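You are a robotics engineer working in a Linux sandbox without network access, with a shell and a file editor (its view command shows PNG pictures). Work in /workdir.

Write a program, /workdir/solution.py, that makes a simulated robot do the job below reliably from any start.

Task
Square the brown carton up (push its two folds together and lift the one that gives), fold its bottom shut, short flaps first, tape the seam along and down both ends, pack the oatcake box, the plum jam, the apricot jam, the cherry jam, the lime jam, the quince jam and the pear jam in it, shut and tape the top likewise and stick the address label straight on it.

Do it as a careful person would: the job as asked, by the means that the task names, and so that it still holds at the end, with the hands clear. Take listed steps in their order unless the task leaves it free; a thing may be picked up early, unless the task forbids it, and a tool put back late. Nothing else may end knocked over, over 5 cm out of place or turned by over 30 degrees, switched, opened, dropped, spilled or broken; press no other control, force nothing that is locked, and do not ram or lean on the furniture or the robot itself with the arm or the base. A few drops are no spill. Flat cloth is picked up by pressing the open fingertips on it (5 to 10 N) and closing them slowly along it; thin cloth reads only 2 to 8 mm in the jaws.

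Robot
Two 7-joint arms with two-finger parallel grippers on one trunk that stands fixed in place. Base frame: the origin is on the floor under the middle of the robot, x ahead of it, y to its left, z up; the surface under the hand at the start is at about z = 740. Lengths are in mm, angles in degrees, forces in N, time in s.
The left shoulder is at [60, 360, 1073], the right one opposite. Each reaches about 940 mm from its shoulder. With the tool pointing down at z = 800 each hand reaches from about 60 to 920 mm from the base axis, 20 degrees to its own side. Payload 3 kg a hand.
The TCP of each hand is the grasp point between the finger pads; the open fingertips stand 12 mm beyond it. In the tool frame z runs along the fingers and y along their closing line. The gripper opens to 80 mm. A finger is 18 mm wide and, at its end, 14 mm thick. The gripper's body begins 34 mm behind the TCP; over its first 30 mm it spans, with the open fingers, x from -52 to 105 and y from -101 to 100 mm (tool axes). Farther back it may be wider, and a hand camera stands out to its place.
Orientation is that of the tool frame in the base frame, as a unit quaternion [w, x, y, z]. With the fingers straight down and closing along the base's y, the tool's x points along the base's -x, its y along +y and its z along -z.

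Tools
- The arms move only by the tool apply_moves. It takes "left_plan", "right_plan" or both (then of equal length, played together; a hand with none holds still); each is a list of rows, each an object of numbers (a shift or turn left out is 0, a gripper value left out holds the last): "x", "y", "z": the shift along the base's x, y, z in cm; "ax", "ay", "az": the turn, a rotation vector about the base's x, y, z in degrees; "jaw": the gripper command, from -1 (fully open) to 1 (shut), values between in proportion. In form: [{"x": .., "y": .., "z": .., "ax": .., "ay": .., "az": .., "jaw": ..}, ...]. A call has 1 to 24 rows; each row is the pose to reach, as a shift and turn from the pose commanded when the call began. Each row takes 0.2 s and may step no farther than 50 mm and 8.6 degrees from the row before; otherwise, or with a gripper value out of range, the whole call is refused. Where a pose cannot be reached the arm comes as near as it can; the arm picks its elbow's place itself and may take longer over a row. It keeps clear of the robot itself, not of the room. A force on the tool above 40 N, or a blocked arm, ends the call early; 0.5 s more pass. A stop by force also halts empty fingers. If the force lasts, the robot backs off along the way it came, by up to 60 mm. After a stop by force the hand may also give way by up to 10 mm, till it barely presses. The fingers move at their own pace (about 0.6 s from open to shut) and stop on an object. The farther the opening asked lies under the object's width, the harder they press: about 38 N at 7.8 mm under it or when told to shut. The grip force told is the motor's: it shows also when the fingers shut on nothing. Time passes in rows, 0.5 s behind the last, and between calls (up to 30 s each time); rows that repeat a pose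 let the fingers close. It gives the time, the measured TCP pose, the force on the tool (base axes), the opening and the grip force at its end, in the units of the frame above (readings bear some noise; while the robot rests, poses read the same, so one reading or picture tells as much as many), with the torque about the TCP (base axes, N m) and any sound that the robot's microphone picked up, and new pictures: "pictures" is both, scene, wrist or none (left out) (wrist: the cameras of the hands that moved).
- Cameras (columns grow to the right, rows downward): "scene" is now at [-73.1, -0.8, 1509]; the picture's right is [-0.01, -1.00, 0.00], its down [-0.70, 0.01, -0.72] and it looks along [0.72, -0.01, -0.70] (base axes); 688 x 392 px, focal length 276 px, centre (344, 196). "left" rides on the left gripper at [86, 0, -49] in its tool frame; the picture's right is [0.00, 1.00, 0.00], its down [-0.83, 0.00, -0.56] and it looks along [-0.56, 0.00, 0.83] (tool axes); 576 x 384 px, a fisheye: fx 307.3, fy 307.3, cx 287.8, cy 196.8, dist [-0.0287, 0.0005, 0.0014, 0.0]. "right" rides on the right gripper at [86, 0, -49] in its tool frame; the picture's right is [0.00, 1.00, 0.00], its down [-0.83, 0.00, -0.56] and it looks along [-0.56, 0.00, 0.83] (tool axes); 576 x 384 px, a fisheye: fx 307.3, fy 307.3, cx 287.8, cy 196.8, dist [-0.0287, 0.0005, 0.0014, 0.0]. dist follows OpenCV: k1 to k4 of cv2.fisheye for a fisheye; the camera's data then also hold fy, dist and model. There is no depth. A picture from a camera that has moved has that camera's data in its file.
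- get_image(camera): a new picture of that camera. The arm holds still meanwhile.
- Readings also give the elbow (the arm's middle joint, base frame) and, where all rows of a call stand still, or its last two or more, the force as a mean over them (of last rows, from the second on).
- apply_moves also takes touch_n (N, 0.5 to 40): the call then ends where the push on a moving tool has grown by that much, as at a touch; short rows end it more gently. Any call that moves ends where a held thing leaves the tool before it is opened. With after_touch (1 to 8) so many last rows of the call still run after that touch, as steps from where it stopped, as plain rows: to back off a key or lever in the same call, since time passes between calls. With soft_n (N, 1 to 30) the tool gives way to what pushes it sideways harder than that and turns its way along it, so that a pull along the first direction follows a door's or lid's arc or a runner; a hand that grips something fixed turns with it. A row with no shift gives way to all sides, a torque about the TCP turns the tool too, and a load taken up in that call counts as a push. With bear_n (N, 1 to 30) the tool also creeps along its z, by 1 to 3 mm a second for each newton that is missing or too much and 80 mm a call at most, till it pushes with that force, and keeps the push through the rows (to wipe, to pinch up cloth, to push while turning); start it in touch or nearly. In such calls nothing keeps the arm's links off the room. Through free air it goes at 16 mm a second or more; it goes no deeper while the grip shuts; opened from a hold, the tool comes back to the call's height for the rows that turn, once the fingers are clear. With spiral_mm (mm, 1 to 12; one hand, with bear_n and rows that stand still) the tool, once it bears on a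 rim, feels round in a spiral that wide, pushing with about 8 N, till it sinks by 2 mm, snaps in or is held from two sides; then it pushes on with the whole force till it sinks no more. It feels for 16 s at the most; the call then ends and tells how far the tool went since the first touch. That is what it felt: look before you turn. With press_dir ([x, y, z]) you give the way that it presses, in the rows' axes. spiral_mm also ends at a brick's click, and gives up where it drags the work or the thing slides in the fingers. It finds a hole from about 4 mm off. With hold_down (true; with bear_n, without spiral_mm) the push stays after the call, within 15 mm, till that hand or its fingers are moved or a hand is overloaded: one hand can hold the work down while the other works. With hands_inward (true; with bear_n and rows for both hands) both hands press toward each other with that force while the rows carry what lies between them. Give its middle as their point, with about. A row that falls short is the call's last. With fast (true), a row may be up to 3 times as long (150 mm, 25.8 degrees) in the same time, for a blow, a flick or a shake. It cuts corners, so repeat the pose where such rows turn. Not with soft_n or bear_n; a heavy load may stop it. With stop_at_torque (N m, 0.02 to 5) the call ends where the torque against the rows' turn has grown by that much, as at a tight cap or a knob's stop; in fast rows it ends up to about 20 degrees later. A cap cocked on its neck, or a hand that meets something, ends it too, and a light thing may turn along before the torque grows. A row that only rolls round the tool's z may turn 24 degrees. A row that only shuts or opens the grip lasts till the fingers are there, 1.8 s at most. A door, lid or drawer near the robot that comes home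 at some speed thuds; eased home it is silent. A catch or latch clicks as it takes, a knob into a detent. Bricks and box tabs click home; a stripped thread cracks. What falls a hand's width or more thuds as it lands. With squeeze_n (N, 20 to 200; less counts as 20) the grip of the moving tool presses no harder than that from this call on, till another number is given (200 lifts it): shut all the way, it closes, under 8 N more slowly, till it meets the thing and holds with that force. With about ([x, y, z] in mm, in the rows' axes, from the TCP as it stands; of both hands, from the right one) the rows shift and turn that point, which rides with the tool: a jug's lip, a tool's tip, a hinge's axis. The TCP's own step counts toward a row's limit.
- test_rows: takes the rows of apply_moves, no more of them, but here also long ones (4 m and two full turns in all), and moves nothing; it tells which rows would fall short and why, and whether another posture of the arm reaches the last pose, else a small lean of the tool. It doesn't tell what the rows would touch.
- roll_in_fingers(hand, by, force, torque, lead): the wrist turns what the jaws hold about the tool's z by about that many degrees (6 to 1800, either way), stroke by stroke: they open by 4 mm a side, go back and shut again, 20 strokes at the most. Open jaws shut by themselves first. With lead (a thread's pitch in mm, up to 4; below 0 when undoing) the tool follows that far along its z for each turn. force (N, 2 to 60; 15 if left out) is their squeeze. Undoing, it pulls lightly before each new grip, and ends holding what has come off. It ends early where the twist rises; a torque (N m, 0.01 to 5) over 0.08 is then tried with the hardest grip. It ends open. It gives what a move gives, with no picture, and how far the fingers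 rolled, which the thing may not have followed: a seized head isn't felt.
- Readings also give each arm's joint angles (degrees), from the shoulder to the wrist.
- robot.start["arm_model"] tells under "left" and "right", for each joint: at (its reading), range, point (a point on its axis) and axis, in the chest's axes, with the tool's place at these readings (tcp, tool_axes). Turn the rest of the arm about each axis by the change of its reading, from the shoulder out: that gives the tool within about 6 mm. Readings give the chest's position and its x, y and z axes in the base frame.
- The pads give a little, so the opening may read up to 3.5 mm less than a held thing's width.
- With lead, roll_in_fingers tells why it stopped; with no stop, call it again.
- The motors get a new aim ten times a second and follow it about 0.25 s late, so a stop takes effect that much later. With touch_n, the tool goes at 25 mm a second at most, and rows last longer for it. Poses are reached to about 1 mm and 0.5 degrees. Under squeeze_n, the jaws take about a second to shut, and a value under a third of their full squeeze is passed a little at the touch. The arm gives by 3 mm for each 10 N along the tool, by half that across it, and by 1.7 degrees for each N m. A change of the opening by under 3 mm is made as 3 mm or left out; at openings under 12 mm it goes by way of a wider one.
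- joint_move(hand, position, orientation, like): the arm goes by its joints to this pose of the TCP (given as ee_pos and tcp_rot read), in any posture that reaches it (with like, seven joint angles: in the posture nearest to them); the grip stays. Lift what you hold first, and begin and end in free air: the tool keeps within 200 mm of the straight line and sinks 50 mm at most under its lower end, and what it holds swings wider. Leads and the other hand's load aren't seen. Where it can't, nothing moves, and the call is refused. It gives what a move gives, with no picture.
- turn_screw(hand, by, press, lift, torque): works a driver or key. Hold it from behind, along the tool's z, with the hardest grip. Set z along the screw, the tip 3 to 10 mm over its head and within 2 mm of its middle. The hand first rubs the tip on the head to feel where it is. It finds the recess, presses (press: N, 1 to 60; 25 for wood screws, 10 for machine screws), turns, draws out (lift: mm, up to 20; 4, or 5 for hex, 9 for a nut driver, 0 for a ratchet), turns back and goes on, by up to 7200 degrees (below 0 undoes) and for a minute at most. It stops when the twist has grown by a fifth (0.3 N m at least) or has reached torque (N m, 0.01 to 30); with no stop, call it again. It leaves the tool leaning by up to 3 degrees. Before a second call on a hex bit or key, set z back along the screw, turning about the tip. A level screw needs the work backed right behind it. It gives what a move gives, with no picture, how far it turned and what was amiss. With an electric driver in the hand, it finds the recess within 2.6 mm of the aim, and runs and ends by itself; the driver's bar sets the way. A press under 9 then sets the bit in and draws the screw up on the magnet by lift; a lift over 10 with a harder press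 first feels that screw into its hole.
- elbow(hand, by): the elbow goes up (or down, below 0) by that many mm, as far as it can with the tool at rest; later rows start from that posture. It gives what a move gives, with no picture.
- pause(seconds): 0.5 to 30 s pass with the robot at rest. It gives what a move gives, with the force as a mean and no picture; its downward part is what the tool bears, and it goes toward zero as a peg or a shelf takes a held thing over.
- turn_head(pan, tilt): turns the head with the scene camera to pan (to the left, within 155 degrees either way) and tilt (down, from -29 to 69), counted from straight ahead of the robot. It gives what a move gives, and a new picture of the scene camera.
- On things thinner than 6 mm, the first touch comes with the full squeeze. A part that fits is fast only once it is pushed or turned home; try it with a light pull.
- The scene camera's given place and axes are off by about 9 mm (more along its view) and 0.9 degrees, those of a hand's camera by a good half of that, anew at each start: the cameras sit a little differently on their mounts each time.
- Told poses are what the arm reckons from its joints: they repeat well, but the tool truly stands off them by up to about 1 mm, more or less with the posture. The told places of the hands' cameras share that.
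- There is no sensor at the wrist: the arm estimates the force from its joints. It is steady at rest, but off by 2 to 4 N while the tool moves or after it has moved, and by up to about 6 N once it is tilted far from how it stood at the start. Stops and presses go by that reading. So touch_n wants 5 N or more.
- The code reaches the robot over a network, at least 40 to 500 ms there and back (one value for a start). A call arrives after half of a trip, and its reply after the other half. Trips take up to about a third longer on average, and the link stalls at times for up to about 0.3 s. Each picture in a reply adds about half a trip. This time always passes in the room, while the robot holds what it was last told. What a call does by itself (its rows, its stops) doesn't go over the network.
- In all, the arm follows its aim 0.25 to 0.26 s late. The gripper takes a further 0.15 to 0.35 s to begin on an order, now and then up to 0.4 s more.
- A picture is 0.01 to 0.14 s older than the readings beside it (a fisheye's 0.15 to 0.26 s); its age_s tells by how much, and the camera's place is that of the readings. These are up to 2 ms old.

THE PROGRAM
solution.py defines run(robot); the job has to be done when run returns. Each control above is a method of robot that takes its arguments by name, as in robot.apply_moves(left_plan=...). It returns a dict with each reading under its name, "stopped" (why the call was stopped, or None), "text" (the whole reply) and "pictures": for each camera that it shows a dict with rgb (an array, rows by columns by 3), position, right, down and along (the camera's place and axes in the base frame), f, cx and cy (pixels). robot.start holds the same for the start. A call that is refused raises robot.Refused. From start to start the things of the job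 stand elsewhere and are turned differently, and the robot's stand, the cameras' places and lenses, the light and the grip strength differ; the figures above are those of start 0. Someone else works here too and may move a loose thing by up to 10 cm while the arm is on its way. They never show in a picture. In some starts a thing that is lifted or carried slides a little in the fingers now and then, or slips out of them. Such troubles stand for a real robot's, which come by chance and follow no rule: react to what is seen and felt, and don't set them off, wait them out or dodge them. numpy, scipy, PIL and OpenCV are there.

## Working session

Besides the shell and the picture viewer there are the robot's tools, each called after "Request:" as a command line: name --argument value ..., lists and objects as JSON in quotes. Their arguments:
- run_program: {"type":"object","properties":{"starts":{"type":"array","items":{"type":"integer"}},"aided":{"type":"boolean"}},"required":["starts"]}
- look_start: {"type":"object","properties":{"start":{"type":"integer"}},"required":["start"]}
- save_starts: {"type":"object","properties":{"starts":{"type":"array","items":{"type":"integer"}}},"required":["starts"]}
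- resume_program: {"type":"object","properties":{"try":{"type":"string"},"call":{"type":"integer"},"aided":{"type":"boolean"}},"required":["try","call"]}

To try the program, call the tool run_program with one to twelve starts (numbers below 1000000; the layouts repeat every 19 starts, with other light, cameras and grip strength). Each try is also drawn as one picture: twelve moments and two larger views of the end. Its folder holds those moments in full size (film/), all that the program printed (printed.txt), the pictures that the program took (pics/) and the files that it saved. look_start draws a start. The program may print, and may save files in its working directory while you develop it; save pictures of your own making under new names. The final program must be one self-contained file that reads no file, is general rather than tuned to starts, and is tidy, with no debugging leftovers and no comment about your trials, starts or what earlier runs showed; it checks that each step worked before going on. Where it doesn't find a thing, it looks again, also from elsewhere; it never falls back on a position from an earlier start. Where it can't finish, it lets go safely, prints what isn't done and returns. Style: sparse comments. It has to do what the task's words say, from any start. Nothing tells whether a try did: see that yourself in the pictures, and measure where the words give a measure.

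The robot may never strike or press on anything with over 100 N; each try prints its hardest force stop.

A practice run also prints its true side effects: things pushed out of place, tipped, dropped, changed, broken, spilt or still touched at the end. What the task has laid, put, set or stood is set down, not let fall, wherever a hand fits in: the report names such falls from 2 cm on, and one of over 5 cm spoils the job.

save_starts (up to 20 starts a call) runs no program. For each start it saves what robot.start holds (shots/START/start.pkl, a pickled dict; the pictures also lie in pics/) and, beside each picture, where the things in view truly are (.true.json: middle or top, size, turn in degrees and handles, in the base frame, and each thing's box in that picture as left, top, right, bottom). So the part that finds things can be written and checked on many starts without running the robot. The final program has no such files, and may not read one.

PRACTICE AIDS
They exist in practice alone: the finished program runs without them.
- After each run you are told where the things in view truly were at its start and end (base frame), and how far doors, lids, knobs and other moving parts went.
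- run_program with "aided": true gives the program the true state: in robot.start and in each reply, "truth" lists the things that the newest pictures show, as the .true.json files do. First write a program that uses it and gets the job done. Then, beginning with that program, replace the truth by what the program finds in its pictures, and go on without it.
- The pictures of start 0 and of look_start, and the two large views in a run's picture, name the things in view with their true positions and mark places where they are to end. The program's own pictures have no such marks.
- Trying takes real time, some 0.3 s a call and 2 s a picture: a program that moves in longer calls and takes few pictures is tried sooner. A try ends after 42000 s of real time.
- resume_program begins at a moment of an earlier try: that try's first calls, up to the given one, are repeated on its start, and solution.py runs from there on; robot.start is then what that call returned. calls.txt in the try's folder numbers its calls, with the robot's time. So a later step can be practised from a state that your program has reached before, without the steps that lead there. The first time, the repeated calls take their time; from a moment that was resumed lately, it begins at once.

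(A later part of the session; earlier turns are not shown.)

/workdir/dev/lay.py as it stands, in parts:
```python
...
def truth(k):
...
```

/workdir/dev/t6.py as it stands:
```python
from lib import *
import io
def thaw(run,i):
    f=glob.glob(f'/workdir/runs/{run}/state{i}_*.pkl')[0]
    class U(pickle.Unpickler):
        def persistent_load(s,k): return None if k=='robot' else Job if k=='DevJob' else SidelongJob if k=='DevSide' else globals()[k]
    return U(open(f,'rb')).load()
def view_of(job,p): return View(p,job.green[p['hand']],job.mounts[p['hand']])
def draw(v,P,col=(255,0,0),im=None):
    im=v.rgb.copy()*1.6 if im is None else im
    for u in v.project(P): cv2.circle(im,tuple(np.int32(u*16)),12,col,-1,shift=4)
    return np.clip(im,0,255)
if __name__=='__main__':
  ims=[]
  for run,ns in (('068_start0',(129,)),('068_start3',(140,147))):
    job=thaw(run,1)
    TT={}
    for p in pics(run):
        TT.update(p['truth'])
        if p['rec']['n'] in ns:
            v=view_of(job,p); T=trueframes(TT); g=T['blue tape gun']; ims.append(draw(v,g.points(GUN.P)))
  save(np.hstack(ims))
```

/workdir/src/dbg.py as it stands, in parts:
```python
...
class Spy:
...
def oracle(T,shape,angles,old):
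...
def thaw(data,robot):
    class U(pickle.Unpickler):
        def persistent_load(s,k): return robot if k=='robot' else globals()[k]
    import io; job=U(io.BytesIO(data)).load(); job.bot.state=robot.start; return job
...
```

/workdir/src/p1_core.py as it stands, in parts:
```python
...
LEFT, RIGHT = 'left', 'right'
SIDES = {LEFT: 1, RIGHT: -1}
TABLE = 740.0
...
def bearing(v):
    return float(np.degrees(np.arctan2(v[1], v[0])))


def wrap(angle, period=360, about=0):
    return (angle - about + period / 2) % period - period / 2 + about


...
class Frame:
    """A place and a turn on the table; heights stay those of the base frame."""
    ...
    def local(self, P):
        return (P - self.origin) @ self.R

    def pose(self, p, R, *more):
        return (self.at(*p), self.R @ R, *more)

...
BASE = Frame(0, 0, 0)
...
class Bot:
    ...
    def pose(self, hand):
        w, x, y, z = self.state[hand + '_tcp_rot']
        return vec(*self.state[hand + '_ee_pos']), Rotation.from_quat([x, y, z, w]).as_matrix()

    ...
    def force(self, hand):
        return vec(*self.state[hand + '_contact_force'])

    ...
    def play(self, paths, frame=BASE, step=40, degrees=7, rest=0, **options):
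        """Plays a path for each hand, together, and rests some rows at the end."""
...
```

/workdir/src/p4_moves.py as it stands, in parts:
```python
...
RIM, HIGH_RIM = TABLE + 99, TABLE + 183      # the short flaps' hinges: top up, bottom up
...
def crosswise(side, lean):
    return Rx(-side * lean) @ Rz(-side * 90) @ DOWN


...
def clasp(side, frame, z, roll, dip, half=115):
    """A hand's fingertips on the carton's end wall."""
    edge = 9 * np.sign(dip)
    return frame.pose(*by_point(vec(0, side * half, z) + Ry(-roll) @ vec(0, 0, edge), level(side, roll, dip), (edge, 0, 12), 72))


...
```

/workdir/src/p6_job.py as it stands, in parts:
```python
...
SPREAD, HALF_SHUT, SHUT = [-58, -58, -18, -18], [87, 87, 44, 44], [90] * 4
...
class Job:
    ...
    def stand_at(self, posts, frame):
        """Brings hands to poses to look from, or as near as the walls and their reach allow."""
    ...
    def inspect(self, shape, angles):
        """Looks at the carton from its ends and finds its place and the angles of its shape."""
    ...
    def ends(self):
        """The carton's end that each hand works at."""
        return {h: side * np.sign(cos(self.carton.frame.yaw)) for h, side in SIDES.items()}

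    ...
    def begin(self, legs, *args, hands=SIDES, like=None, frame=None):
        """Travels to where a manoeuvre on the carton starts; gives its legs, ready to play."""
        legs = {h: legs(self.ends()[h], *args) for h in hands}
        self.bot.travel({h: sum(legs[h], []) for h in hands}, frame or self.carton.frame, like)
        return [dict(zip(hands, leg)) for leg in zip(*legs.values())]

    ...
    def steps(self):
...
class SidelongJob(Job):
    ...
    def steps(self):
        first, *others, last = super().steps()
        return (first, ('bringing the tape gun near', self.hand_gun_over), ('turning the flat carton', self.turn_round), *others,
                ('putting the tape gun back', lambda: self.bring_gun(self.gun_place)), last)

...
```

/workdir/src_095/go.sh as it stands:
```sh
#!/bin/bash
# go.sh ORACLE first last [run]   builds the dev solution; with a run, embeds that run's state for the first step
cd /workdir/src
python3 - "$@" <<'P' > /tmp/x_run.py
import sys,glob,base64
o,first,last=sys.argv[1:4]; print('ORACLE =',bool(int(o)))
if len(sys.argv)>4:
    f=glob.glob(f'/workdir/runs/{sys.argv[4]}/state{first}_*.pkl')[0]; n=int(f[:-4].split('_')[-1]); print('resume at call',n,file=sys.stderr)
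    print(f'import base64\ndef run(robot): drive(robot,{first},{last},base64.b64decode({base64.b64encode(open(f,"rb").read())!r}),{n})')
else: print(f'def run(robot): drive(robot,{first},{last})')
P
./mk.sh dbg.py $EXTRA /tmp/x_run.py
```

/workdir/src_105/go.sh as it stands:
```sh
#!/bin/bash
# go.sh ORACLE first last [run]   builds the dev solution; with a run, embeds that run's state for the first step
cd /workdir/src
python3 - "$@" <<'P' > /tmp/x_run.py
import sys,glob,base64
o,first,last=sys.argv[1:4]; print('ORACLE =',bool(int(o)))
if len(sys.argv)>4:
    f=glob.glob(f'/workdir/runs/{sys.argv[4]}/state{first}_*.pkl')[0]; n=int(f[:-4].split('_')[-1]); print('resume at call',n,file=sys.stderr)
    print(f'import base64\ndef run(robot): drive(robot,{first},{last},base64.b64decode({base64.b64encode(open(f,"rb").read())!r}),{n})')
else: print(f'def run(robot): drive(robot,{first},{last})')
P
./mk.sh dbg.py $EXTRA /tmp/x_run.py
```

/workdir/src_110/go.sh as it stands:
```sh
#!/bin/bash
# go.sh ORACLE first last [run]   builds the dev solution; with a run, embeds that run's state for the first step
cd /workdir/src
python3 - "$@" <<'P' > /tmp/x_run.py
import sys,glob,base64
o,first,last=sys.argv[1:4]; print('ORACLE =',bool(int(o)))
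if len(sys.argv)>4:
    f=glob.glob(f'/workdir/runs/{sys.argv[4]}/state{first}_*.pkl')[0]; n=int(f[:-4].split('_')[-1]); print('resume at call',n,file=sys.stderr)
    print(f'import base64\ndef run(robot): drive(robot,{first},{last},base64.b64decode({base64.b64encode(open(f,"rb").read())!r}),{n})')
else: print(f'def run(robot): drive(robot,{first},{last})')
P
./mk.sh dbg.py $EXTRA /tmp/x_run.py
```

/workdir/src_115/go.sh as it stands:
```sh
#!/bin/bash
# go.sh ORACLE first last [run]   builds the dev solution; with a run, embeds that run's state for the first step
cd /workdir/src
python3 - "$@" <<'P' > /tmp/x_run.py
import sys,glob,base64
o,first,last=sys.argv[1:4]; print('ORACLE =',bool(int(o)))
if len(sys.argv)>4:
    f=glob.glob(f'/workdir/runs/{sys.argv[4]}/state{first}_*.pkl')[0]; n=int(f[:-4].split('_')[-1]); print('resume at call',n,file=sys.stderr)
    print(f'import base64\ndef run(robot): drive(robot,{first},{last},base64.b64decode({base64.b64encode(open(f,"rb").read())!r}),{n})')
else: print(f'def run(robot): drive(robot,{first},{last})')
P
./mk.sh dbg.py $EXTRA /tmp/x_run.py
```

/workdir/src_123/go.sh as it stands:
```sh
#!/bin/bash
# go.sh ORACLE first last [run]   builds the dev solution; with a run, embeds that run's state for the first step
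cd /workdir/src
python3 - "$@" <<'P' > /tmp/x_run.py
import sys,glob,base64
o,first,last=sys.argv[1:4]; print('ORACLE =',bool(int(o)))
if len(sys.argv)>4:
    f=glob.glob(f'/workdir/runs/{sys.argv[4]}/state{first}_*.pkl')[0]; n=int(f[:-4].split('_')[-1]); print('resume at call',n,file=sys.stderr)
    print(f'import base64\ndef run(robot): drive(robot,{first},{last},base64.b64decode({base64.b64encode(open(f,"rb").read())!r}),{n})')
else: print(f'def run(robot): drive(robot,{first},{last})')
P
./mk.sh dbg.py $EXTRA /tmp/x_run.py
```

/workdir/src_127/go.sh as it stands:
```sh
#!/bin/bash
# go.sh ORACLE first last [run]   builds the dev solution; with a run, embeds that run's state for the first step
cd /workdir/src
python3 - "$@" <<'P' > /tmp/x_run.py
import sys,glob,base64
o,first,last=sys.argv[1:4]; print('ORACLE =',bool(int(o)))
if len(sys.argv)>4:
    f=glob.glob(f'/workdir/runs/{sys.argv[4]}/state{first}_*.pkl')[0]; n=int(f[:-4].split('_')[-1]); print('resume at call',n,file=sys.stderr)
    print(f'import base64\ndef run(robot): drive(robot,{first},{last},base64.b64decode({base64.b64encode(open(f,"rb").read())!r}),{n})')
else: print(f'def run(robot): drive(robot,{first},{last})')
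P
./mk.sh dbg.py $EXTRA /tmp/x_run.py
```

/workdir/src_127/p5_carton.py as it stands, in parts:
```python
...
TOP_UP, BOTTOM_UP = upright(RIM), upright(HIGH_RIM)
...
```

View /workdir/runs/132_start24/film.png

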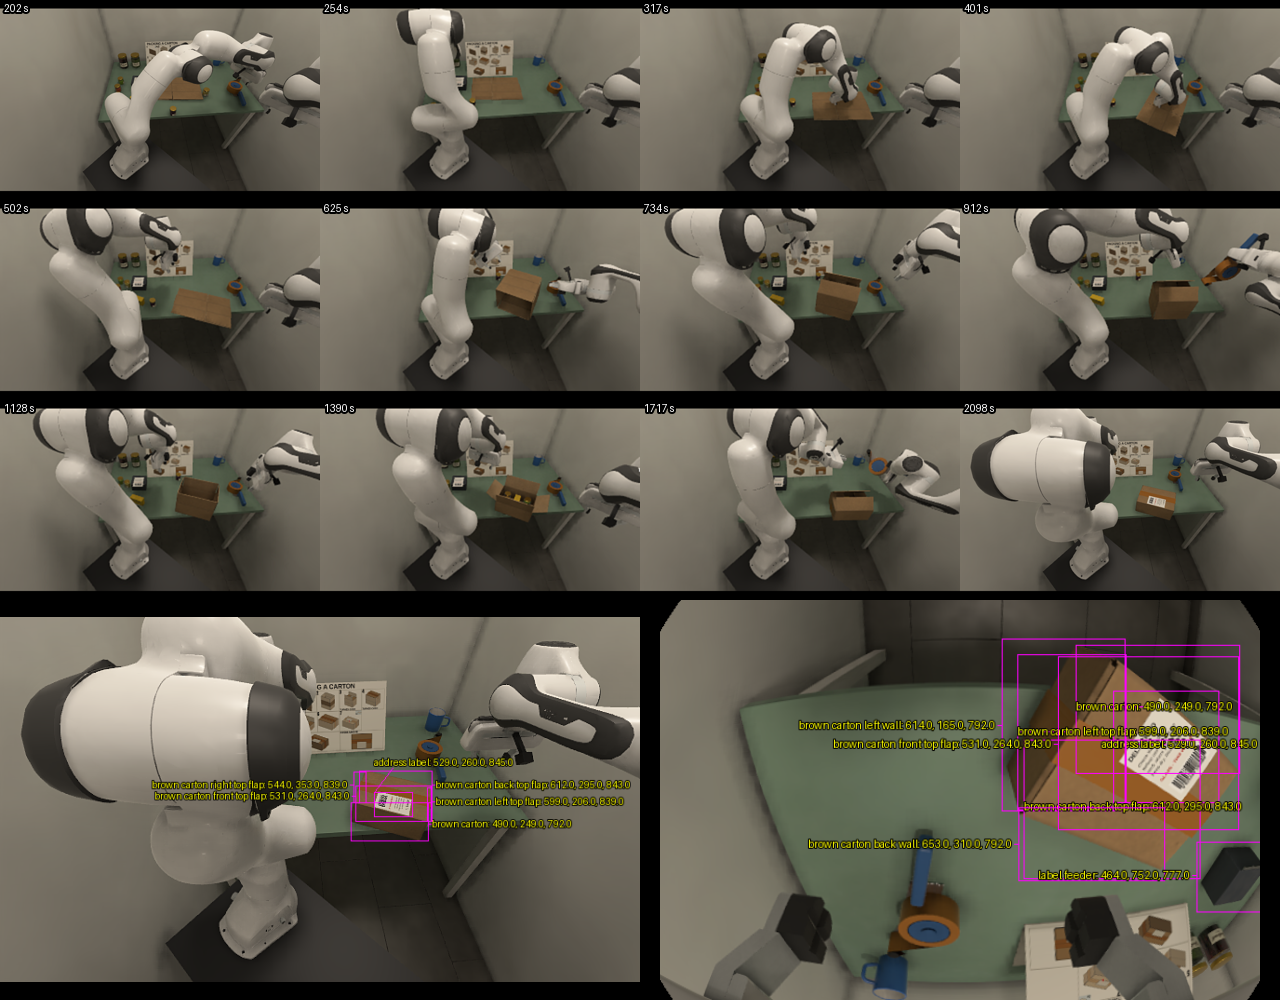

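```bash
cd /workdir; python3 dev/lg.py 132 312 328 | cut -c1-200; python3 dev/lg.py 132 627 643 | cut -c1-200;  python3 dev/lg.py 132 412 426 | cut -c1-200; cat dev/t92.py dev/t94.py dev/sheet.py
```

```text
312 get_i look_for:1387>look_at:2052>look:1297  
312 refind tape gun True  moved 0.1 err [-0.6  1.6 -0.5]
313 apply travel:796>glide:827>play:249 l[783 100 1060]F[0 -1 -2]w80 r[456 -109 1080]F[1 0 -2]w80 
314 apply travel:2214>travel:797>play:249 l[504 438 1049]F[-3 -3 2]w71 r[620 118 1050]F[2 0 -2]w72 
315 apply align:1827>tumble:1781>play:249 l[505 435 979]F[-2 -2 1]w71 r[619 121 979]F[0 2 -2]w72 
316 apply align:1827>tumble:1782>play:249 l[509 423 900]F[-1 0 2]w71 r[614 132 900]F[1 0 -1]w72 
317 apply align:1827>tumble:1783>play:249 l[515 407 900]F[-6 9 3]w71 r[611 148 900]F[5 -9 -1]w72 
318 apply align:1827>tumble:1784>play:249 l[515 407 899]F[-7 12 2]w71 r[612 147 899]F[6 -13 0]w72 
319 apply align:1827>tumble:1794>play:249 l[530 309 906]F[-11 9 0]w71 r[716 106 908]F[11 -8 -2]w72 
320 apply align:1827>tumble:1797>play:249 l[523 317 899]F[0 -1 1]w71 r[722 101 900]F[1 2 -2]w72 
321 apply align:1827>tumble:1798>play:249 l[506 337 1050]F[-2 -3 2]w71 r[739 82 1050]F[1 2 -2]w72 
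322 apply set_out:807>change_posture:832>play:249 l[507 337 1049]F[-3 -4 1]w71 r[698 65 1010]F[2 2 -2]w72 
323 apply set_out:807>change_posture:832>play:249 l[507 337 1049]F[-1 -2 2]w71 r[696 -18 1098]F[1 2 -1]w72 
324 apply travel:2214>travel:797>play:249 l[481 367 1074]F[0 -1 1]w80 r[696 -18 1098]F[1 2 0]w80 
325 apply travel:2214>travel:797>play:249 l[457 397 1097]F[0 -1 -1]w80 r[696 -18 1098]F[1 1 0]w80 
326 pause inspect:1400>look:1296>rest:269 l[457 397 1097]F[0 -1 -1]w80 r[696 -18 1098]F[1 1 1]w80 
327 get_i align:1828>inspect:1400>look:1297  
328 get_i align:1828>inspect:1400>look:1297  
328 CARTON bottom 2 guess (626.3, 213.0, 42.6) [87, 87, 44, 44] got (607.7, 194.9, 41.8) [86, 88, 48, 44] 0.74 true (609.5, 195.0, -137.8) [87, 87, 44, 44] [89.9]
627 apply travel:796>glide:827>play:249 l[783 98 980]F[-1 1 0]w80 r[456 -110 1080]F[0 0 0]w80 
628 apply travel:2214>travel:797>play:249 l[513 437 966]F[-1 0 3]w72 r[597 107 966]F[1 1 -1]w71 
629 apply align:1827>tumble:1781>play:249 l[514 434 896]F[-1 -1 1]w72 r[596 110 896]F[2 0 -1]w71 
630 apply align:1827>tumble:1782>play:249 l[517 423 816]F[-4 0 3]w72 r[594 121 815]F[0 1 0]w71 
631 apply align:1827>tumble:1783>play:249 l[521 407 816]F[-4 8 -1]w72 r[590 139 815]F[1 -9 -1]w71 
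632 apply align:1827>tumble:1784>play:249 l[522 407 816]F[-6 13 0]w72 r[590 139 815]F[2 -12 -1]w71 
633 apply align:1827>tumble:1794>play:249 l[529 310 822]F[-11 10 3]w72 r[716 107 825]F[10 -6 -2]w71 
634 apply align:1827>tumble:1797>play:249 l[522 318 816]F[-1 -2 1]w72 r[722 101 816]F[2 2 -2]w71 
635 apply align:1827>tumble:1798>play:249 l[505 337 966]F[-1 -1 2]w72 r[740 82 965]F[2 3 -2]w71 
636 apply set_out:807>change_posture:837>play:249 l[505 337 966]F[-1 -2 1]w72 r[740 82 965]F[2 2 -1]w71 
637 joint set_out:807>change_posture:841>reposture:307 l[457 397 1030]F[0 -2 -2]w72 r[740 82 965]F[1 2 -1]w71 
638 apply set_out:807>change_posture:832>play:249 l[457 397 1030]F[0 0 -2]w72 r[708 59 950]F[1 2 -1]w71 
639 apply set_out:807>change_posture:832>play:249 l[457 397 1030]F[1 0 -1]w72 r[711 -10 1030]F[0 1 -2]w71 
640 apply travel:2214>travel:797>play:249 l[457 397 1030]F[1 0 -1]w80 r[711 -10 1030]F[0 1 -2]w80 
641 pause inspect:1400>look:1296>rest:269 l[457 397 1030]F[1 0 -1]w80 r[711 -10 1030]F[0 1 -2]w80 
642 get_i align:1828>inspect:1400>look:1297  
643 get_i align:1828>inspect:1400>look:1297  
643 CARTON top 2 guess (626.3, 213.0, 42.6) [87, 87, 44, 44] got (601.4, 189.1, 41.4) [86, 84, 44, 46] 0.77 true (603.0, 190.0, -138.3) [87, 87, 44, 44] [89.9]
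412 get_i tape:1835>inspect:1400>look:1297  
412 CARTON bottom 2 guess (607.7, 194.9, 41.8) [90, 90, 90, 90] got (612.0, 188.0, 47.2) [90, 94, 92, 88] 0.72 true (612.5, 187.5, -132.7) [90, 90, 90, 90] [89.9]
413 apply travel:2214>travel:797>play:249 l[463 339 1043]F[0 -1 0]w71 r[724 29 1044]F[1 2 -1]w72 
414 apply travel:2214>travel:797>play:249 l[484 300 1050]F[-2 1 2]w71 r[733 69 1050]F[2 1 -1]w72 
414 MARGIN left 2 align>tumble>begin
414 MARGIN right 3 align>tumble>begin
415 apply align:1827>tumble:1781>play:249 l[486 298 979]F[-2 -1 2]w71 r[731 71 980]F[0 2 0]w72 
416 apply align:1827>tumble:1782>play:249 l[495 289 900]F[-1 -1 0]w71 r[722 79 900]F[2 1 -1]w72 
417 apply align:1827>tumble:1783>play:249 l[508 277 898]F[-10 6 1]w71 r[710 89 901]F[8 -4 -3]w72 
418 apply align:1827>tumble:1784>play:249 l[508 276 898]F[-13 9 1]w71 r[710 89 902]F[13 -8 -3]w72 
419 apply align:1827>tumble:1794>play:249 l[513 406 908]F[-6 12 1]w71 r[612 149 908]F[7 -13 -1]w72 
420 apply align:1827>tumble:1797>play:249 l[509 416 900]F[-1 -1 2]w71 r[613 140 900]F[0 1 -2]w72 
421 apply align:1827>tumble:1798>play:249 l[500 440 1050]F[-1 -1 3]w71 r[622 116 1050]F[1 1 -1]w72 
422 apply travel:2214>travel:797>play:249 l[488 478 1043]F[-2 -3 0]w80 r[638 80 1043]F[1 1 0]w80 
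423 apply travel:2214>travel:797>play:249 l[478 514 1037]F[0 -1 0]w80 r[654 46 1037]F[0 1 -1]w80 
424 pause inspect:1400>look:1296>rest:269 l[478 514 1037]F[0 -1 0]w80 r[654 46 1037]F[0 1 -1]w80 
425 get_i align:1828>inspect:1400>look:1297  
426 get_i align:1828>inspect:1400>look:1297  
426 CARTON bottom 2 guess (565.9, 279.8, 20.6) [90, 90, 90, 90] got (562.7, 276.9, 20.6) [70, 90, 90, 90] 0.73 true (564.0, 278.0, -159.3) [90, 90, 90, 90] [89.9]
426 STEP 7 turning it over wall 593
from t6 import *
import sys,re
for run in sorted(sum((glob.glob(f'/workdir/runs/{a}*') for a in sys.argv[1:]),[])):
    run=run.split('/')[-1]; st=sorted(glob.glob(f'/workdir/runs/{run}/state*.pkl')); job=thaw(run,int(st[0].split('state')[1].split('_')[0]))
    PP={p['rec']['n']:p for p in pics(run)}
    for l in open(f'/workdir/runs/{run}/log.jsonl'):
        r=json.loads(l); t=r.get('text','')
        if r['call']=='say' and t.startswith('CARTON') and '[90, 90, 90, 90] got' in t and r['tag'].startswith('taping'):
            f=Frame(*eval(re.search(r'got (\(.*?\))',t)[1])); top=(HIGH_RIM if 'bottom' in t else RIM)+LID; o=[]
            for n,side in ((r['n']-1,1),(r['n'],-1)):
                v=view_of(job,PP[n])
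                spots=[(side*y,top) for y in (10,40,70,100,106,110,114)]+[(side*124,top-z) for z in (8,11,14,20,32,44)]
                P=f.points(np.array([[(x,y,z) for x in (-10,0,10,-50,-42,42,50)] for y,z in spots])); b=sample(v.colours[...,1],v.project(P))
                d=np.median(b[:,3:],1)-np.median(b[:,:3],1); o.append(' '.join('%2d'%(100*x) for x in d))
            print(run,t.split()[1][:3],' | '.join(o))
import json,sys,numpy as np
from scipy.spatial.transform import Rotation as Ro
np.set_printoptions(precision=2,suppress=True)
run,tag=sys.argv[1:3]
L=[r for r in map(json.loads,open(f'/workdir/runs/{run}/log.jsonl')) if 'run_tape' in r.get('where','') and 'get_ready' not in r['where'] and 'return_gun' not in r['where'] and 'right_ee_pos' in r and tag in r['tag']]
for r in L:
    w,x,y,z=r['right_tcp_rot']; R=Ro.from_quat([x,y,z,w]).as_matrix()
    print(r['n'],r['where'].split('run_tape:')[1][:4],np.array(r['right_ee_pos']).round(),np.array(r['right_contact_force']).round(),'x',R[:,0].round(2),r['right_gripper_width'],r['right_finger_force'],np.array(r['right_joint angles']).round(),r['note'][:60])
import sys
from PIL import Image,ImageDraw
# sheet.py cols scale files...
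cols=int(sys.argv[1]); sc=float(sys.argv[2]); ims=[]
for f in sys.argv[3:]:
    f,*c=f.split('@'); f=sorted(__import__('glob').glob(f))[-1]; a=Image.open(f).convert('RGB')
    if c: a=a.crop(tuple(map(int,c[0].split(','))))
    a=a.resize((int(a.width*sc),int(a.height*sc)),Image.LANCZOS); ImageDraw.Draw(a).text((3,3),f.split('/')[-1],fill=(255,255,0)); ims.append(a)
w=max(a.width for a in ims);h=max(a.height for a in ims)
W=Image.new('RGB',(w*min(cols,len(ims)),h*((len(ims)+cols-1)//cols)))
for i,a in enumerate(ims): W.paste(a,((i%cols)*w,(i//cols)*h))
W.save('/workdir/v/a.png')
```

```bash
cd /workdir/dev; python3 t92.py 132; python3 t94.py 132_start24 "taping the bottom" | cut -c1-170; python3 sheet.py 2 1 '../runs/132_start24/p411_*' '../runs/132_start24/p412_*' '../runs/132_start24/p738_*' '../runs/132_start24/p739_*'; cat ../src/x_lay.py
```

```text
132_start24 bot 32 34 38 41 43 43 43 58 55 55 54 53 53 | 37 39 37 37 39 37 39 49 42 45 43 44 46
132_start24 bot 32 34 37 41 42 43 47 56 52 55 54 55 57 | 36 38 42 45 46 49 46 43 46 42 45 43 46
132_start24 top 49 48 49 49 48 50 50 49 50 47 44 44 43 | 45 45 43 40 40 39 40 30 28 33 37 33 31
132_start24 top 45 47 47 48 48 47 47 45 46 45 44 40 42 | 46 47 48 46 47 46 50 52 48 49 44 46 48
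362 1870 [ 776.    7. 1164.] [-0.  0. -6.] x [0.44 0.01 0.9 ] 22.1 30.0 [ -30.   65.   77.   87.  -86.    9. -139.] 
363 1870 [ 776.    7. 1164.] [ 1. -1. -5.] x [0.45 0.01 0.9 ] 22.1 30.2 [ -30.   65.   77.   87.  -86.    9. -139.] 
364 1870 [ 775.    7. 1164.] [ 0. -0. -5.] x [0.45 0.01 0.9 ] 22.1 30.0 [ -30.   65.   77.   87.  -86.    9. -139.] 
365 1871 [ 776.    7. 1164.] [ 0. -0. -5.] x [0.45 0.01 0.9 ] 22.1 30.4 [ -30.   65.   77.   87.  -86.    9. -139.] 
366 1872 [ 776.    7. 1164.] [ 0. -0. -6.] x [0.45 0.01 0.9 ] 22.1 29.9 [ -30.   65.   77.   87.  -86.    9. -139.] 
367 1874 [ 775.    8. 1039.] [ 0.  0. -5.] x [0.45 0.02 0.89] 22.1 30.1 [ -26.   73.   69.   82. -112.    2. -118.] 
368 1876 [ 754.   31. 1039.] [ 3. -4. -4.] x [0.44 0.03 0.9 ] 22.1 30.2 [ -27.   75.   73.   85. -123.    7. -110.] 
369 1877 [ 763.   21. 1094.] [ 0. -1. -5.] x [ 0.5  -0.05  0.87] 22.1 29.7 [ -27.   69.   72.   86. -101.    4. -120.] heard: rip, rip
370 1877 [ 720.   69. 1116.] [ 0. -1. -3.] x [0.37 0.1  0.92] 22.1 29.7 [ -26.   63.   75.   89. -120.   12. -108.] 
371 1878 [ 720.   69. 1115.] [ 1. -0. -2.] x [0.37 0.1  0.92] 22.1 30.1 [ -26.   63.   75.   89. -120.   12. -108.] heard: rip
372 1878 [ 719.   68. 1115.] [ 1. -1.  1.] x [0.37 0.1  0.92] 22.1 30.1 [ -26.   63.   75.   89. -120.   12. -108.] 
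373 1878 [ 719.   68. 1115.] [ 1. -1.  1.] x [0.37 0.1  0.92] 22.1 30.1 [ -26.   63.   75.   89. -120.   12. -108.] 
374 1878 [ 720.   69. 1115.] [ 1. -1.  2.] x [0.37 0.1  0.92] 22.1 30.2 [ -26.   63.   75.   89. -120.   12. -108.] 
375 1878 [ 719.   68. 1115.] [ 0. -1.  3.] x [0.37 0.09 0.92] 22.1 29.4 [ -26.   64.   75.   89. -120.   12. -107.] 
376 1880 [ 659.  136. 1117.] [ 2. -1.  3.] x [0.35 0.12 0.93] 22.1 29.4 [ -22.   62.   78.   94. -130.   22.  -97.] heard: rip, rip, rip
377 1881 [ 659.  136. 1117.] [ 1. -2.  4.] x [0.35 0.12 0.93] 22.1 30.1 [ -22.   62.   78.   94. -130.   22.  -97.] 
378 1882 [ 659.  136. 1117.] [0. 0. 3.] x [0.35 0.12 0.93] 22.1 29.6 [ -22.   62.   78.   94. -130.   22.  -97.] 
379 1883 [ 571.  234. 1125.] [ 0. -1.  9.] x [0.04 0.46 0.89] 22.1 30.0 [  -7.   50.   74.   97. -131.   42. -106.] heard: rip, rip
380 1883 [ 484.  332. 1109.] [ 0. -2.  3.] x [-0.1   0.63  0.77] 22.1 29.7 [  14.   50.   67.   91. -130.   57. -116.] heard: rip, rip
381 1883 [ 429.  395. 1042.] [ 0. -3. -1.] x [-0.31  0.87  0.38] 22.1 29.9 [  35.   57.   55.   81. -137.   72. -136.] 
382 1884 [ 428.  395. 1042.] [-1. -1. -1.] x [-0.32  0.87  0.38] 22.1 30.6 [  35.   57.   55.   81. -137.   72. -136.] 
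383 1886 [ 429.  394. 1042.] [-1. -1. -1.] x [-0.31  0.87  0.38] 22.1 30.4 [  35.   57.   55.   82. -137.   72. -136.] 
384 1887 [ 428.  394. 1042.] [-1. -1. -1.] x [-0.31  0.87  0.38] 22.1 30.2 [  35.   57.   55.   82. -137.   72. -136.] 
385 1888 [ 418.  406. 1014.] [-4.  3. -4.] x [-0.31  0.87  0.39] 22.1 29.5 [  37.   60.   54.   79. -139.   72. -134.] heard: rip
386 1889 [419. 404. 974.] [-3.  2. -4.] x [-0.31  0.87  0.39] 22.1 29.5 [  39.   63.   51.   79. -140.   72. -131.] heard: rip
387 1890 [ 424.  399. 1021.] [ 0. -2. -6.] x [-0.19  0.72  0.66] 22.1 29.3 [  32.   60.   59.   82. -136.   66. -119.] heard: snap
388 1891 [ 425.  399. 1021.] [ 1. -1. -5.] x [-0.19  0.72  0.66] 22.1 29.5 [  32.   60.   59.   82. -136.   66. -119.] 
389 1893 [ 426.  399. 1021.] [-1. -0. -5.] x [-0.19  0.72  0.66] 22.1 30.0 [  31.   61.   60.   82. -137.   67. -119.] 
390 1894 [ 687.  106. 1231.] [ 0. -1. -5.] x [0.15 0.35 0.93] 22.1 29.8 [ -25.   55.   85.   91. -111.   28. -129.] 
def drive(robot,first,last,state=None,n=0):
    r=Spy(robot,n); job=DevJob(r); job.survey(); bot=job.bot; open(f'state1_{r.n}.pkl','wb').write(freeze(job)); rng=np.random.default_rng(int(abs(job.goods[1].frame.x)))
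    def shots(hand,f):
        for z,back,yaw in (960,0,0),(960,50,30),(1040,110,-30):
            bot.travel({hand:[(vec(min(f.x-back+60,760),np.clip(f.y,-380,440),z),Rz(yaw)@DOWN,80)]}); job.look(hand)
    for jar in job.goods[1:]:
      try:
        hand=job.hand_for(jar)
        if not job.handle(hand,lambda: job.pick(hand,jar,(-42,))): continue
        p,R,o=job.held[hand][1]; best=None
        for _ in range(300):
            f=Frame(jar.frame.x+rng.uniform(-60,60),jar.frame.y+rng.uniform(-90,90),rng.uniform(0,360))
            g=(vec(24,0,TABLE+44),Ry(0)@Rz(180)@Ry(-42)@DOWN,70)
            if bot.gap(f.at(0,0,TABLE))>45 and bot.table.local(f.origin)[0]>60 and (best:=job.choose(hand,[(f,g)],jar)): break
        bot.travel({hand:[offset(g[:2],0,0,z) for z in (90,0)]},f); bot.play({hand:[g[:2]]},f,step=12); bot.grip(hand,70); job.let_go(hand,10,88)
        jar.frame=f; bot.things.append(jar); r.say('LAID',jar.name,f.x,f.y,f.yaw); shots(hand,f); bot.draw_back(hand)
      except Trouble as e: print(jar.name,e); break
```

View /workdir/v/a.png

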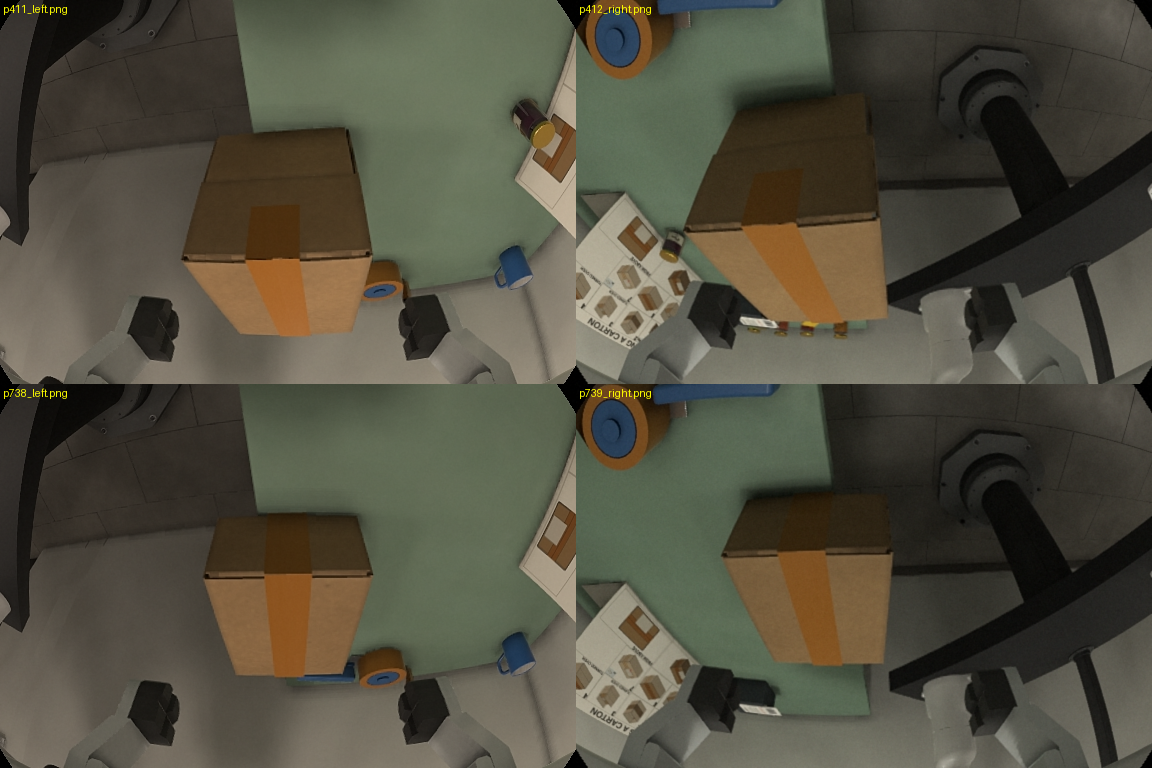

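```bash
cd /workdir/src; cat > x_slide.py <<'E'
def drive(robot,first,last,state=None,n=0):
    r=Spy(robot,n); job=thaw(state,r); bot=job.bot; job.steps()[5][1](); T=bot.table
    def where(tag):
        r.get_image(camera=LEFT); r.get_image(camera=RIGHT); tr={**r.truth[LEFT],**r.truth[RIGHT]}
        f=oracle(tr,BOTTOM_UP,HALF_SHUT,job.carton.frame)[0]; f=Frame(f.x,f.y,wrap(f.yaw,180,30)); mid=(bot.pose(LEFT)[0]+bot.pose(RIGHT)[0])/2
        z=[tr[k]['centre'][2] for k in tr if k.endswith(' wall')]
        print(tag,'carton',T.local(f.origin)[:2],round(f.yaw-T.yaw,1),'hands',f.local(mid)[:2],round(bearing(bot.pose(LEFT)[0]-bot.pose(RIGHT)[0])-90-f.yaw,1),bot.force(LEFT)@f.R,bot.force(RIGHT)@f.R,z); return f
    def slide(goal,lift,pieces):
        frame=job.carton.frame; depth,roll,dip=job.sliding; z=HIGH_RIM-depth; job.work=goal
        how=dict(low=z,high=z,rolls=(roll,roll),dips=(dip,dip),carry=z+lift)
        over,near,meet,carry,release,away=job.begin(job.tumbling_legs,frame,how,frame=BASE)
        bot.play(over,step=30); bot.play(near,step=10); where('near'); bot.play(meet,step=4)
        bot.play({h:[clasp(e,frame,z,roll,dip)] for h,e in job.ends().items()},step=3,rest=2); where('clasp')
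        for part in np.array_split(np.arange(14),pieces):
            bot.play({h:[carry[h][i] for i in part] for h in SIDES},step=14,degrees=6); where('carry%d'%part[-1])
        bot.play(release,step=3); where('release'); bot.play(away); job.carton.frame=where('away')
    w,t=job.work,job.taping
    slide(t,0,4); job.inspect(BOTTOM_UP,HALF_SHUT); where('inspect')
    slide(w,0,2); slide(t,0,1); slide(w,0,1); slide(t,8,1)
E
EXTRA=x_slide.py ./go.sh 0 5 99 131_start24
```

```text
resume at call 273
```

Request:
resume_program --try "131_start24" --call 273 --aided true

```text
start 24: the program ran to its end; ended at 933 s after 148 calls; force stops 0; side effects: none; picture: runs/133_start24/film.png
truly, at the start (base frame, mm): oatcake box middle [323.0, 628.0, 770.0], turned 107.0 degrees; brown carton inside top [558.0, 540.0, 828.0], turned -50.0 degrees; plum jam middle [411.0, 362.0, 772.0], turned -14.0 degrees; apricot jam middle [291.0, 507.0, 772.0], turned 135.0 degrees; cherry jam middle [255.0, 766.0, 772.0], turned 53.0 degrees; lime jam middle [709.0, 136.0, 772.0], turned 39.0 degrees; quince jam middle [807.0, 29.0, 772.0], turned 22.0 degrees; pear jam middle [735.0, 278.0, 772.0], turned -35.0 degrees; address label middle [444.0, 736.0, 815.0], turned -50.0 degrees; brown carton left bottom flap middle [500.0, 538.0, 749.0], turned to 0.0 degrees (shut 90.0, open 0.0); brown carton front bottom flap middle [520.0, 508.0, 742.0], turned to 0.0 degrees (shut 90.0, open 0.0); brown carton left wall middle [570.0, 595.0, 749.0], turned to 2.0 degrees (shut 90.0, open 0.0); label feeder middle [464.0, 753.0, 777.0], turned -50.0 degrees; brown carton left top flap middle [639.0, 653.0, 749.0], turned to 0.0 degrees (shut 90.0, open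 0.0); brown carton back bottom flap middle [629.0, 378.0, 752.0], turned to 0.0 degrees (shut 90.0, open 0.0); brown carton front top flap middle [664.0, 628.0, 742.0], turned to 0.0 degrees (shut 90.0, open 0.0)
truly, at the end (base frame, mm): brown carton middle [663.0, 245.0, 877.0], turned 132.0 degrees; oatcake box middle [323.0, 628.0, 770.0], turned 107.0 degrees; brown carton inside top [598.0, 186.0, 918.0], turned 132.0 degrees; plum jam middle [752.0, 557.0, 772.0], turned 1.0 degrees; apricot jam middle [166.0, 702.0, 772.0], turned 149.0 degrees; cherry jam middle [255.0, 766.0, 772.0], turned 53.0 degrees; lime jam middle [387.0, 903.0, 772.0], turned 54.0 degrees; quince jam middle [311.0, 844.0, 772.0], turned 97.0 degrees; pear jam middle [396.0, 826.0, 772.0], turned -80.0 degrees; address label middle [444.0, 736.0, 815.0], turned -50.0 degrees; brown carton left bottom flap middle [651.0, 127.0, 923.0], turned to 86.6 degrees (shut 90.0, open 0.0); brown carton right bottom flap middle [545.0, 244.0, 923.0], turned to 86.6 degrees (shut 90.0, open 0.0); brown carton right wall middle [517.0, 277.0, 874.0], turned to 89.9 degrees (shut 90.0, open 0.0); brown carton left wall middle [681.0, 97.0, 873.0], turned to 89.9 degrees (shut 90.0, open 0.0); brown carton front bottom flap middle [640.0, 224.0, 958.0], turned to 41.9 degrees (shut 90.0, open 0.0); brown carton back bottom flap middle [554.0, 146.0, 954.0], turned to 41.7 degrees (shut 90.0, open 0.0)
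truly, parts that move: brown carton left bottom flap turns from 90 (shut) to 0 (open) degrees: 0 at the start, 0 to 100.8 on the way, 86.6 at the end; brown carton front bottom flap turns from 90 (shut) to 0 (open) degrees: 0 at the start, 0 to 87.5 on the way, 41.9 at the end; brown carton left wall turns from 90 (shut) to 0 (open) degrees: 2 at the start, 2 to 91 on the way, 89.9 at the end; brown carton left top flap turns from 90 (shut) to 0 (open) degrees: 0 at the start, -0.3 to 0.3 on the way, -0.2 at the end; brown carton back bottom flap turns from 90 (shut) to 0 (open) degrees: 0 at the start, 0 to 87.3 on the way, 41.7 at the end; brown carton front top flap turns from 90 (shut) to 0 (open) degrees: 0 at the start, -0.2 to 1.4 on the way, -0.2 at the end; brown carton right bottom flap turns from 90 (shut) to 0 (open) degrees: -0 at the start, -0 to 101.6 on the way, 86.6 at the end; brown carton right wall turns from 90 (shut) to 0 (open) degrees: 89.5 at the start, 88.7 to 91 on the way, 89.9 at the end
0]
inspect carton [  45.2 -179.1] -2.3 hands [-42.9  14.7] -10.4 [-1.5 -2.1  0.8] [ 1.5 -0.8  0.1] [874.0, 874.0, 871.0]
near carton [  45.2 -179.1] -2.3 hands [-6.2  2.2] -0.1 [-2.   0.5  2.2] [ 2.7 -0.  -0.4] [874.0, 874.0, 871.0]
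clasp carton [  45.6 -179.4] -2.8 hands [-7.4  0.6] 0.3 [-0.7 15.   2.5] [  1.7 -12.9  -0.7] [874.0, 874.0, 871.0]
carry6 carton [  59.1 -135.1] -13.0 hands [-6.3  0.1] -0.1 [-0.9 10.5  5.2] [  2.2 -14.2   0.4] [875.0, 874.0, 872.0]
carry13 carton [ 71.5 -88.4] -24.0 hands [-3.7 -0.2] 0.2 [-2.6 14.6  0.3] [  1.  -14.8  -1.2] [876.0, 877.0, 876.0]
release carton [ 70.8 -87.7] -24.0 hands [-3.7  0.9] 0.1 [-3.  -0.7  1.8] [ 0.6 -0.1 -1.4] [876.0, 876.0, 876.0]
away carton [ 70.8 -87.7] -24.0 hands [-3.6  0.7] 0.1 [-0.7 -0.8  0.2] [ 2.8  1.1 -1.5] [876.0, 876.0, 876.0]
near carton [ 70.8 -87.7] -24.0 hands [-4.5  0.3] -0.1 [-2.7  1.8  2.4] [ 1.1  0.3 -1.5] [876.0, 876.0, 876.0]
clasp carton [ 70.4 -88.8] -23.7 hands [-3.6  0.1] 0.2 [-3.1 14.5 -0.2] [  0.5 -14.3  -1. ] [876.0, 877.0, 876.0]
carry13 carton [  41.  -178.4] -2.6 hands [21.9  0.1] 0.6 [-3.3 12.6 -0.4] [  1.8 -13.4  -2.7] [874.0, 874.0, 871.0]
release carton [  41.  -177.7] -2.3 hands [22.1  1.3] 0.3 [-2.  0.  1.] [ 2.9  0.1 -0.7] [874.0, 874.0, 871.0]
away carton [  41.  -177.7] -2.3 hands [22.5  0.8] 0.2 [-3.   0.   0.8] [ 3.   0.5 -1.9] [874.0, 874.0, 871.0]
near carton [  41.  -177.7] -2.3 hands [-4.4 -0. ] 0.1 [-2.5  0.9  1.9] [ 1.5  0.5 -1.4] [874.0, 874.0, 871.0]
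clasp carton [  41.  -179.8] -2.6 hands [-5.3  0.3] 0.2 [-2.8 13.7  2.8] [  1.4 -13.8  -1.3] [874.0, 874.0, 871.0]
carry13 carton [ 68. -87.] -23.7 hands [0.2 0.2] -0.1 [-1.7 13.4  0.3] [  2.8 -13.6  -1.3] [877.0, 876.0, 876.0]
release carton [ 68.  -86.3] -24.0 hands [-0.1  0.3] -0.2 [-4.5 -1.1  1. ] [ 2.2  1.5 -2.4] [876.0, 876.0, 876.0]
away carton [ 68.  -86.3] -24.0 hands [-0.9  0.8] -0.1 [-2.8 -1.2  1.7] [ 1.9 -0.3 -1.6] [876.0, 876.0, 876.0]
near carton [ 68.  -86.3] -24.0 hands [-4.9 -0.2] 0.1 [-1.6 -1.   3.9] [ 0.5 -1.  -0.5] [876.0, 876.0, 876.0]
clasp carton [ 66.9 -86.7] -23.7 hands [-3.2 -0.3] -0.0 [-1.4 14.6  2.4] [  0.6 -15.2  -1.3] [876.0, 877.0, 876.0]
carry13 carton [  29.3 -178.1] -2.4 hands [32.9  0.3] 0.3 [ 0.  15.6  2.1] [  1.  -14.1  -0.6] [874.0, 873.0, 870.0]
release carton [  30.4 -177.1] -2.3 hands [33.1  0.8] 0.2 [-0.2 -0.8  2.2] [ 1.9  0.8 -2.3] [873.0, 874.0, 871.0]
away carton [  30.4 -177.1] -2.3 hands [32.9  0.7] 0.1 [-1.7 -2.1  0.6] [ 2.4  0.3 -2.3] [873.0, 874.0, 871.0]
```

```bash
cd /workdir; head -20 runs/133_start24/printed.txt | cut -c1-200
```

```text
near carton [ 73.3 -88.7] -25.2 hands [-6.1 -0.3] 0.0 [-1.8 -0.9  3.5] [ 1.9  1.4 -0.8] [876.0, 876.0, 876.0]
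clasp carton [ 72.6 -90.2] -24.9 hands [-5. -0.] 0.2 [-3.3 14.8  1.4] [  1.9 -13.9  -1.1] [877.0, 876.0, 876.0]
carry3 carton [  56.4 -107.9] -19.4 hands [11.5  0.4] 0.3 [-3.8 12.7  1.4] [  1.5 -12.6   0. ] [877.0, 876.0, 876.0]
carry7 carton [  46.7 -137.7] -11.8 hands [19.1  0.7] 0.3 [-4.1 14.4  0.4] [  0.3 -13.2  -0.6] [875.0, 873.0, 871.0]
carry10 carton [  44.8 -163.2] -6.2 hands [19.2  0.7] 0.3 [-1.  14.3  0.8] [  1.5 -12.1   0.7] [874.0, 874.0, 871.0]
carry13 carton [  45.2 -179.1] -2.3 hands [17.7  0.2] 0.3 [-1.8 13.3  1.2] [  2.4 -13.4  -2.4] [874.0, 874.0, 871.0]
release carton [  45.2 -179.1] -2.3 hands [18.1  2.5] 0.2 [-2.7 -2.3  2.7] [ 2.2  1.  -0.7] [874.0, 874.0, 871.0]
away carton [  45.2 -179.1] -2.3 hands [18.1  2.3] 0.3 [-1.3 -0.7  1.6] [ 2.9  1.  -1.4] [874.0, 874.0, 871.0]
inspect carton [  45.2 -179.1] -2.3 hands [-42.9  14.7] -10.4 [-1.5 -2.1  0.8] [ 1.5 -0.8  0.1] [874.0, 874.0, 871.0]
near carton [  45.2 -179.1] -2.3 hands [-6.2  2.2] -0.1 [-2.   0.5  2.2] [ 2.7 -0.  -0.4] [874.0, 874.0, 871.0]
clasp carton [  45.6 -179.4] -2.8 hands [-7.4  0.6] 0.3 [-0.7 15.   2.5] [  1.7 -12.9  -0.7] [874.0, 874.0, 871.0]
carry6 carton [  59.1 -135.1] -13.0 hands [-6.3  0.1] -0.1 [-0.9 10.5  5.2] [  2.2 -14.2   0.4] [875.0, 874.0, 872.0]
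carry13 carton [ 71.5 -88.4] -24.0 hands [-3.7 -0.2] 0.2 [-2.6 14.6  0.3] [  1.  -14.8  -1.2] [876.0, 877.0, 876.0]
release carton [ 70.8 -87.7] -24.0 hands [-3.7  0.9] 0.1 [-3.  -0.7  1.8] [ 0.6 -0.1 -1.4] [876.0, 876.0, 876.0]
away carton [ 70.8 -87.7] -24.0 hands [-3.6  0.7] 0.1 [-0.7 -0.8  0.2] [ 2.8  1.1 -1.5] [876.0, 876.0, 876.0]
near carton [ 70.8 -87.7] -24.0 hands [-4.5  0.3] -0.1 [-2.7  1.8  2.4] [ 1.1  0.3 -1.5] [876.0, 876.0, 876.0]
clasp carton [ 70.4 -88.8] -23.7 hands [-3.6  0.1] 0.2 [-3.1 14.5 -0.2] [  0.5 -14.3  -1. ] [876.0, 877.0, 876.0]
carry13 carton [  41.  -178.4] -2.6 hands [21.9  0.1] 0.6 [-3.3 12.6 -0.4] [  1.8 -13.4  -2.7] [874.0, 874.0, 871.0]
release carton [  41.  -177.7] -2.3 hands [22.1  1.3] 0.3 [-2.  0.  1.] [ 2.9  0.1 -0.7] [874.0, 874.0, 871.0]
away carton [  41.  -177.7] -2.3 hands [22.5  0.8] 0.2 [-3.   0.   0.8] [ 3.   0.5 -1.9] [874.0, 874.0, 871.0]
```

```bash
cd /workdir/src; python3 - <<'E'
s=open('x_slide.py').read()
s=s[:s.index("    slide(t,0,4)")]+"    m=Frame(w.x,w.y,t.yaw)\n    for g in m,t,m,w,m,t: slide(g,0,1); job.stand_at({h:((0,e*250,TABLE+360),crosswise(e,14)) for h,e in job.ends().items()},job.carton.frame)\n"
s=s.replace("bot.play(near,step=10); where('near'); ","bot.play(near,step=10); ").replace("; where('release')","").replace("; where('carry%d'%part[-1])","").replace("; where('clasp')","")
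open('x_slide.py','w').write(s)
E
EXTRA=x_slide.py ./go.sh 0 5 99 131_start24
```

```text
resume at call 273
```

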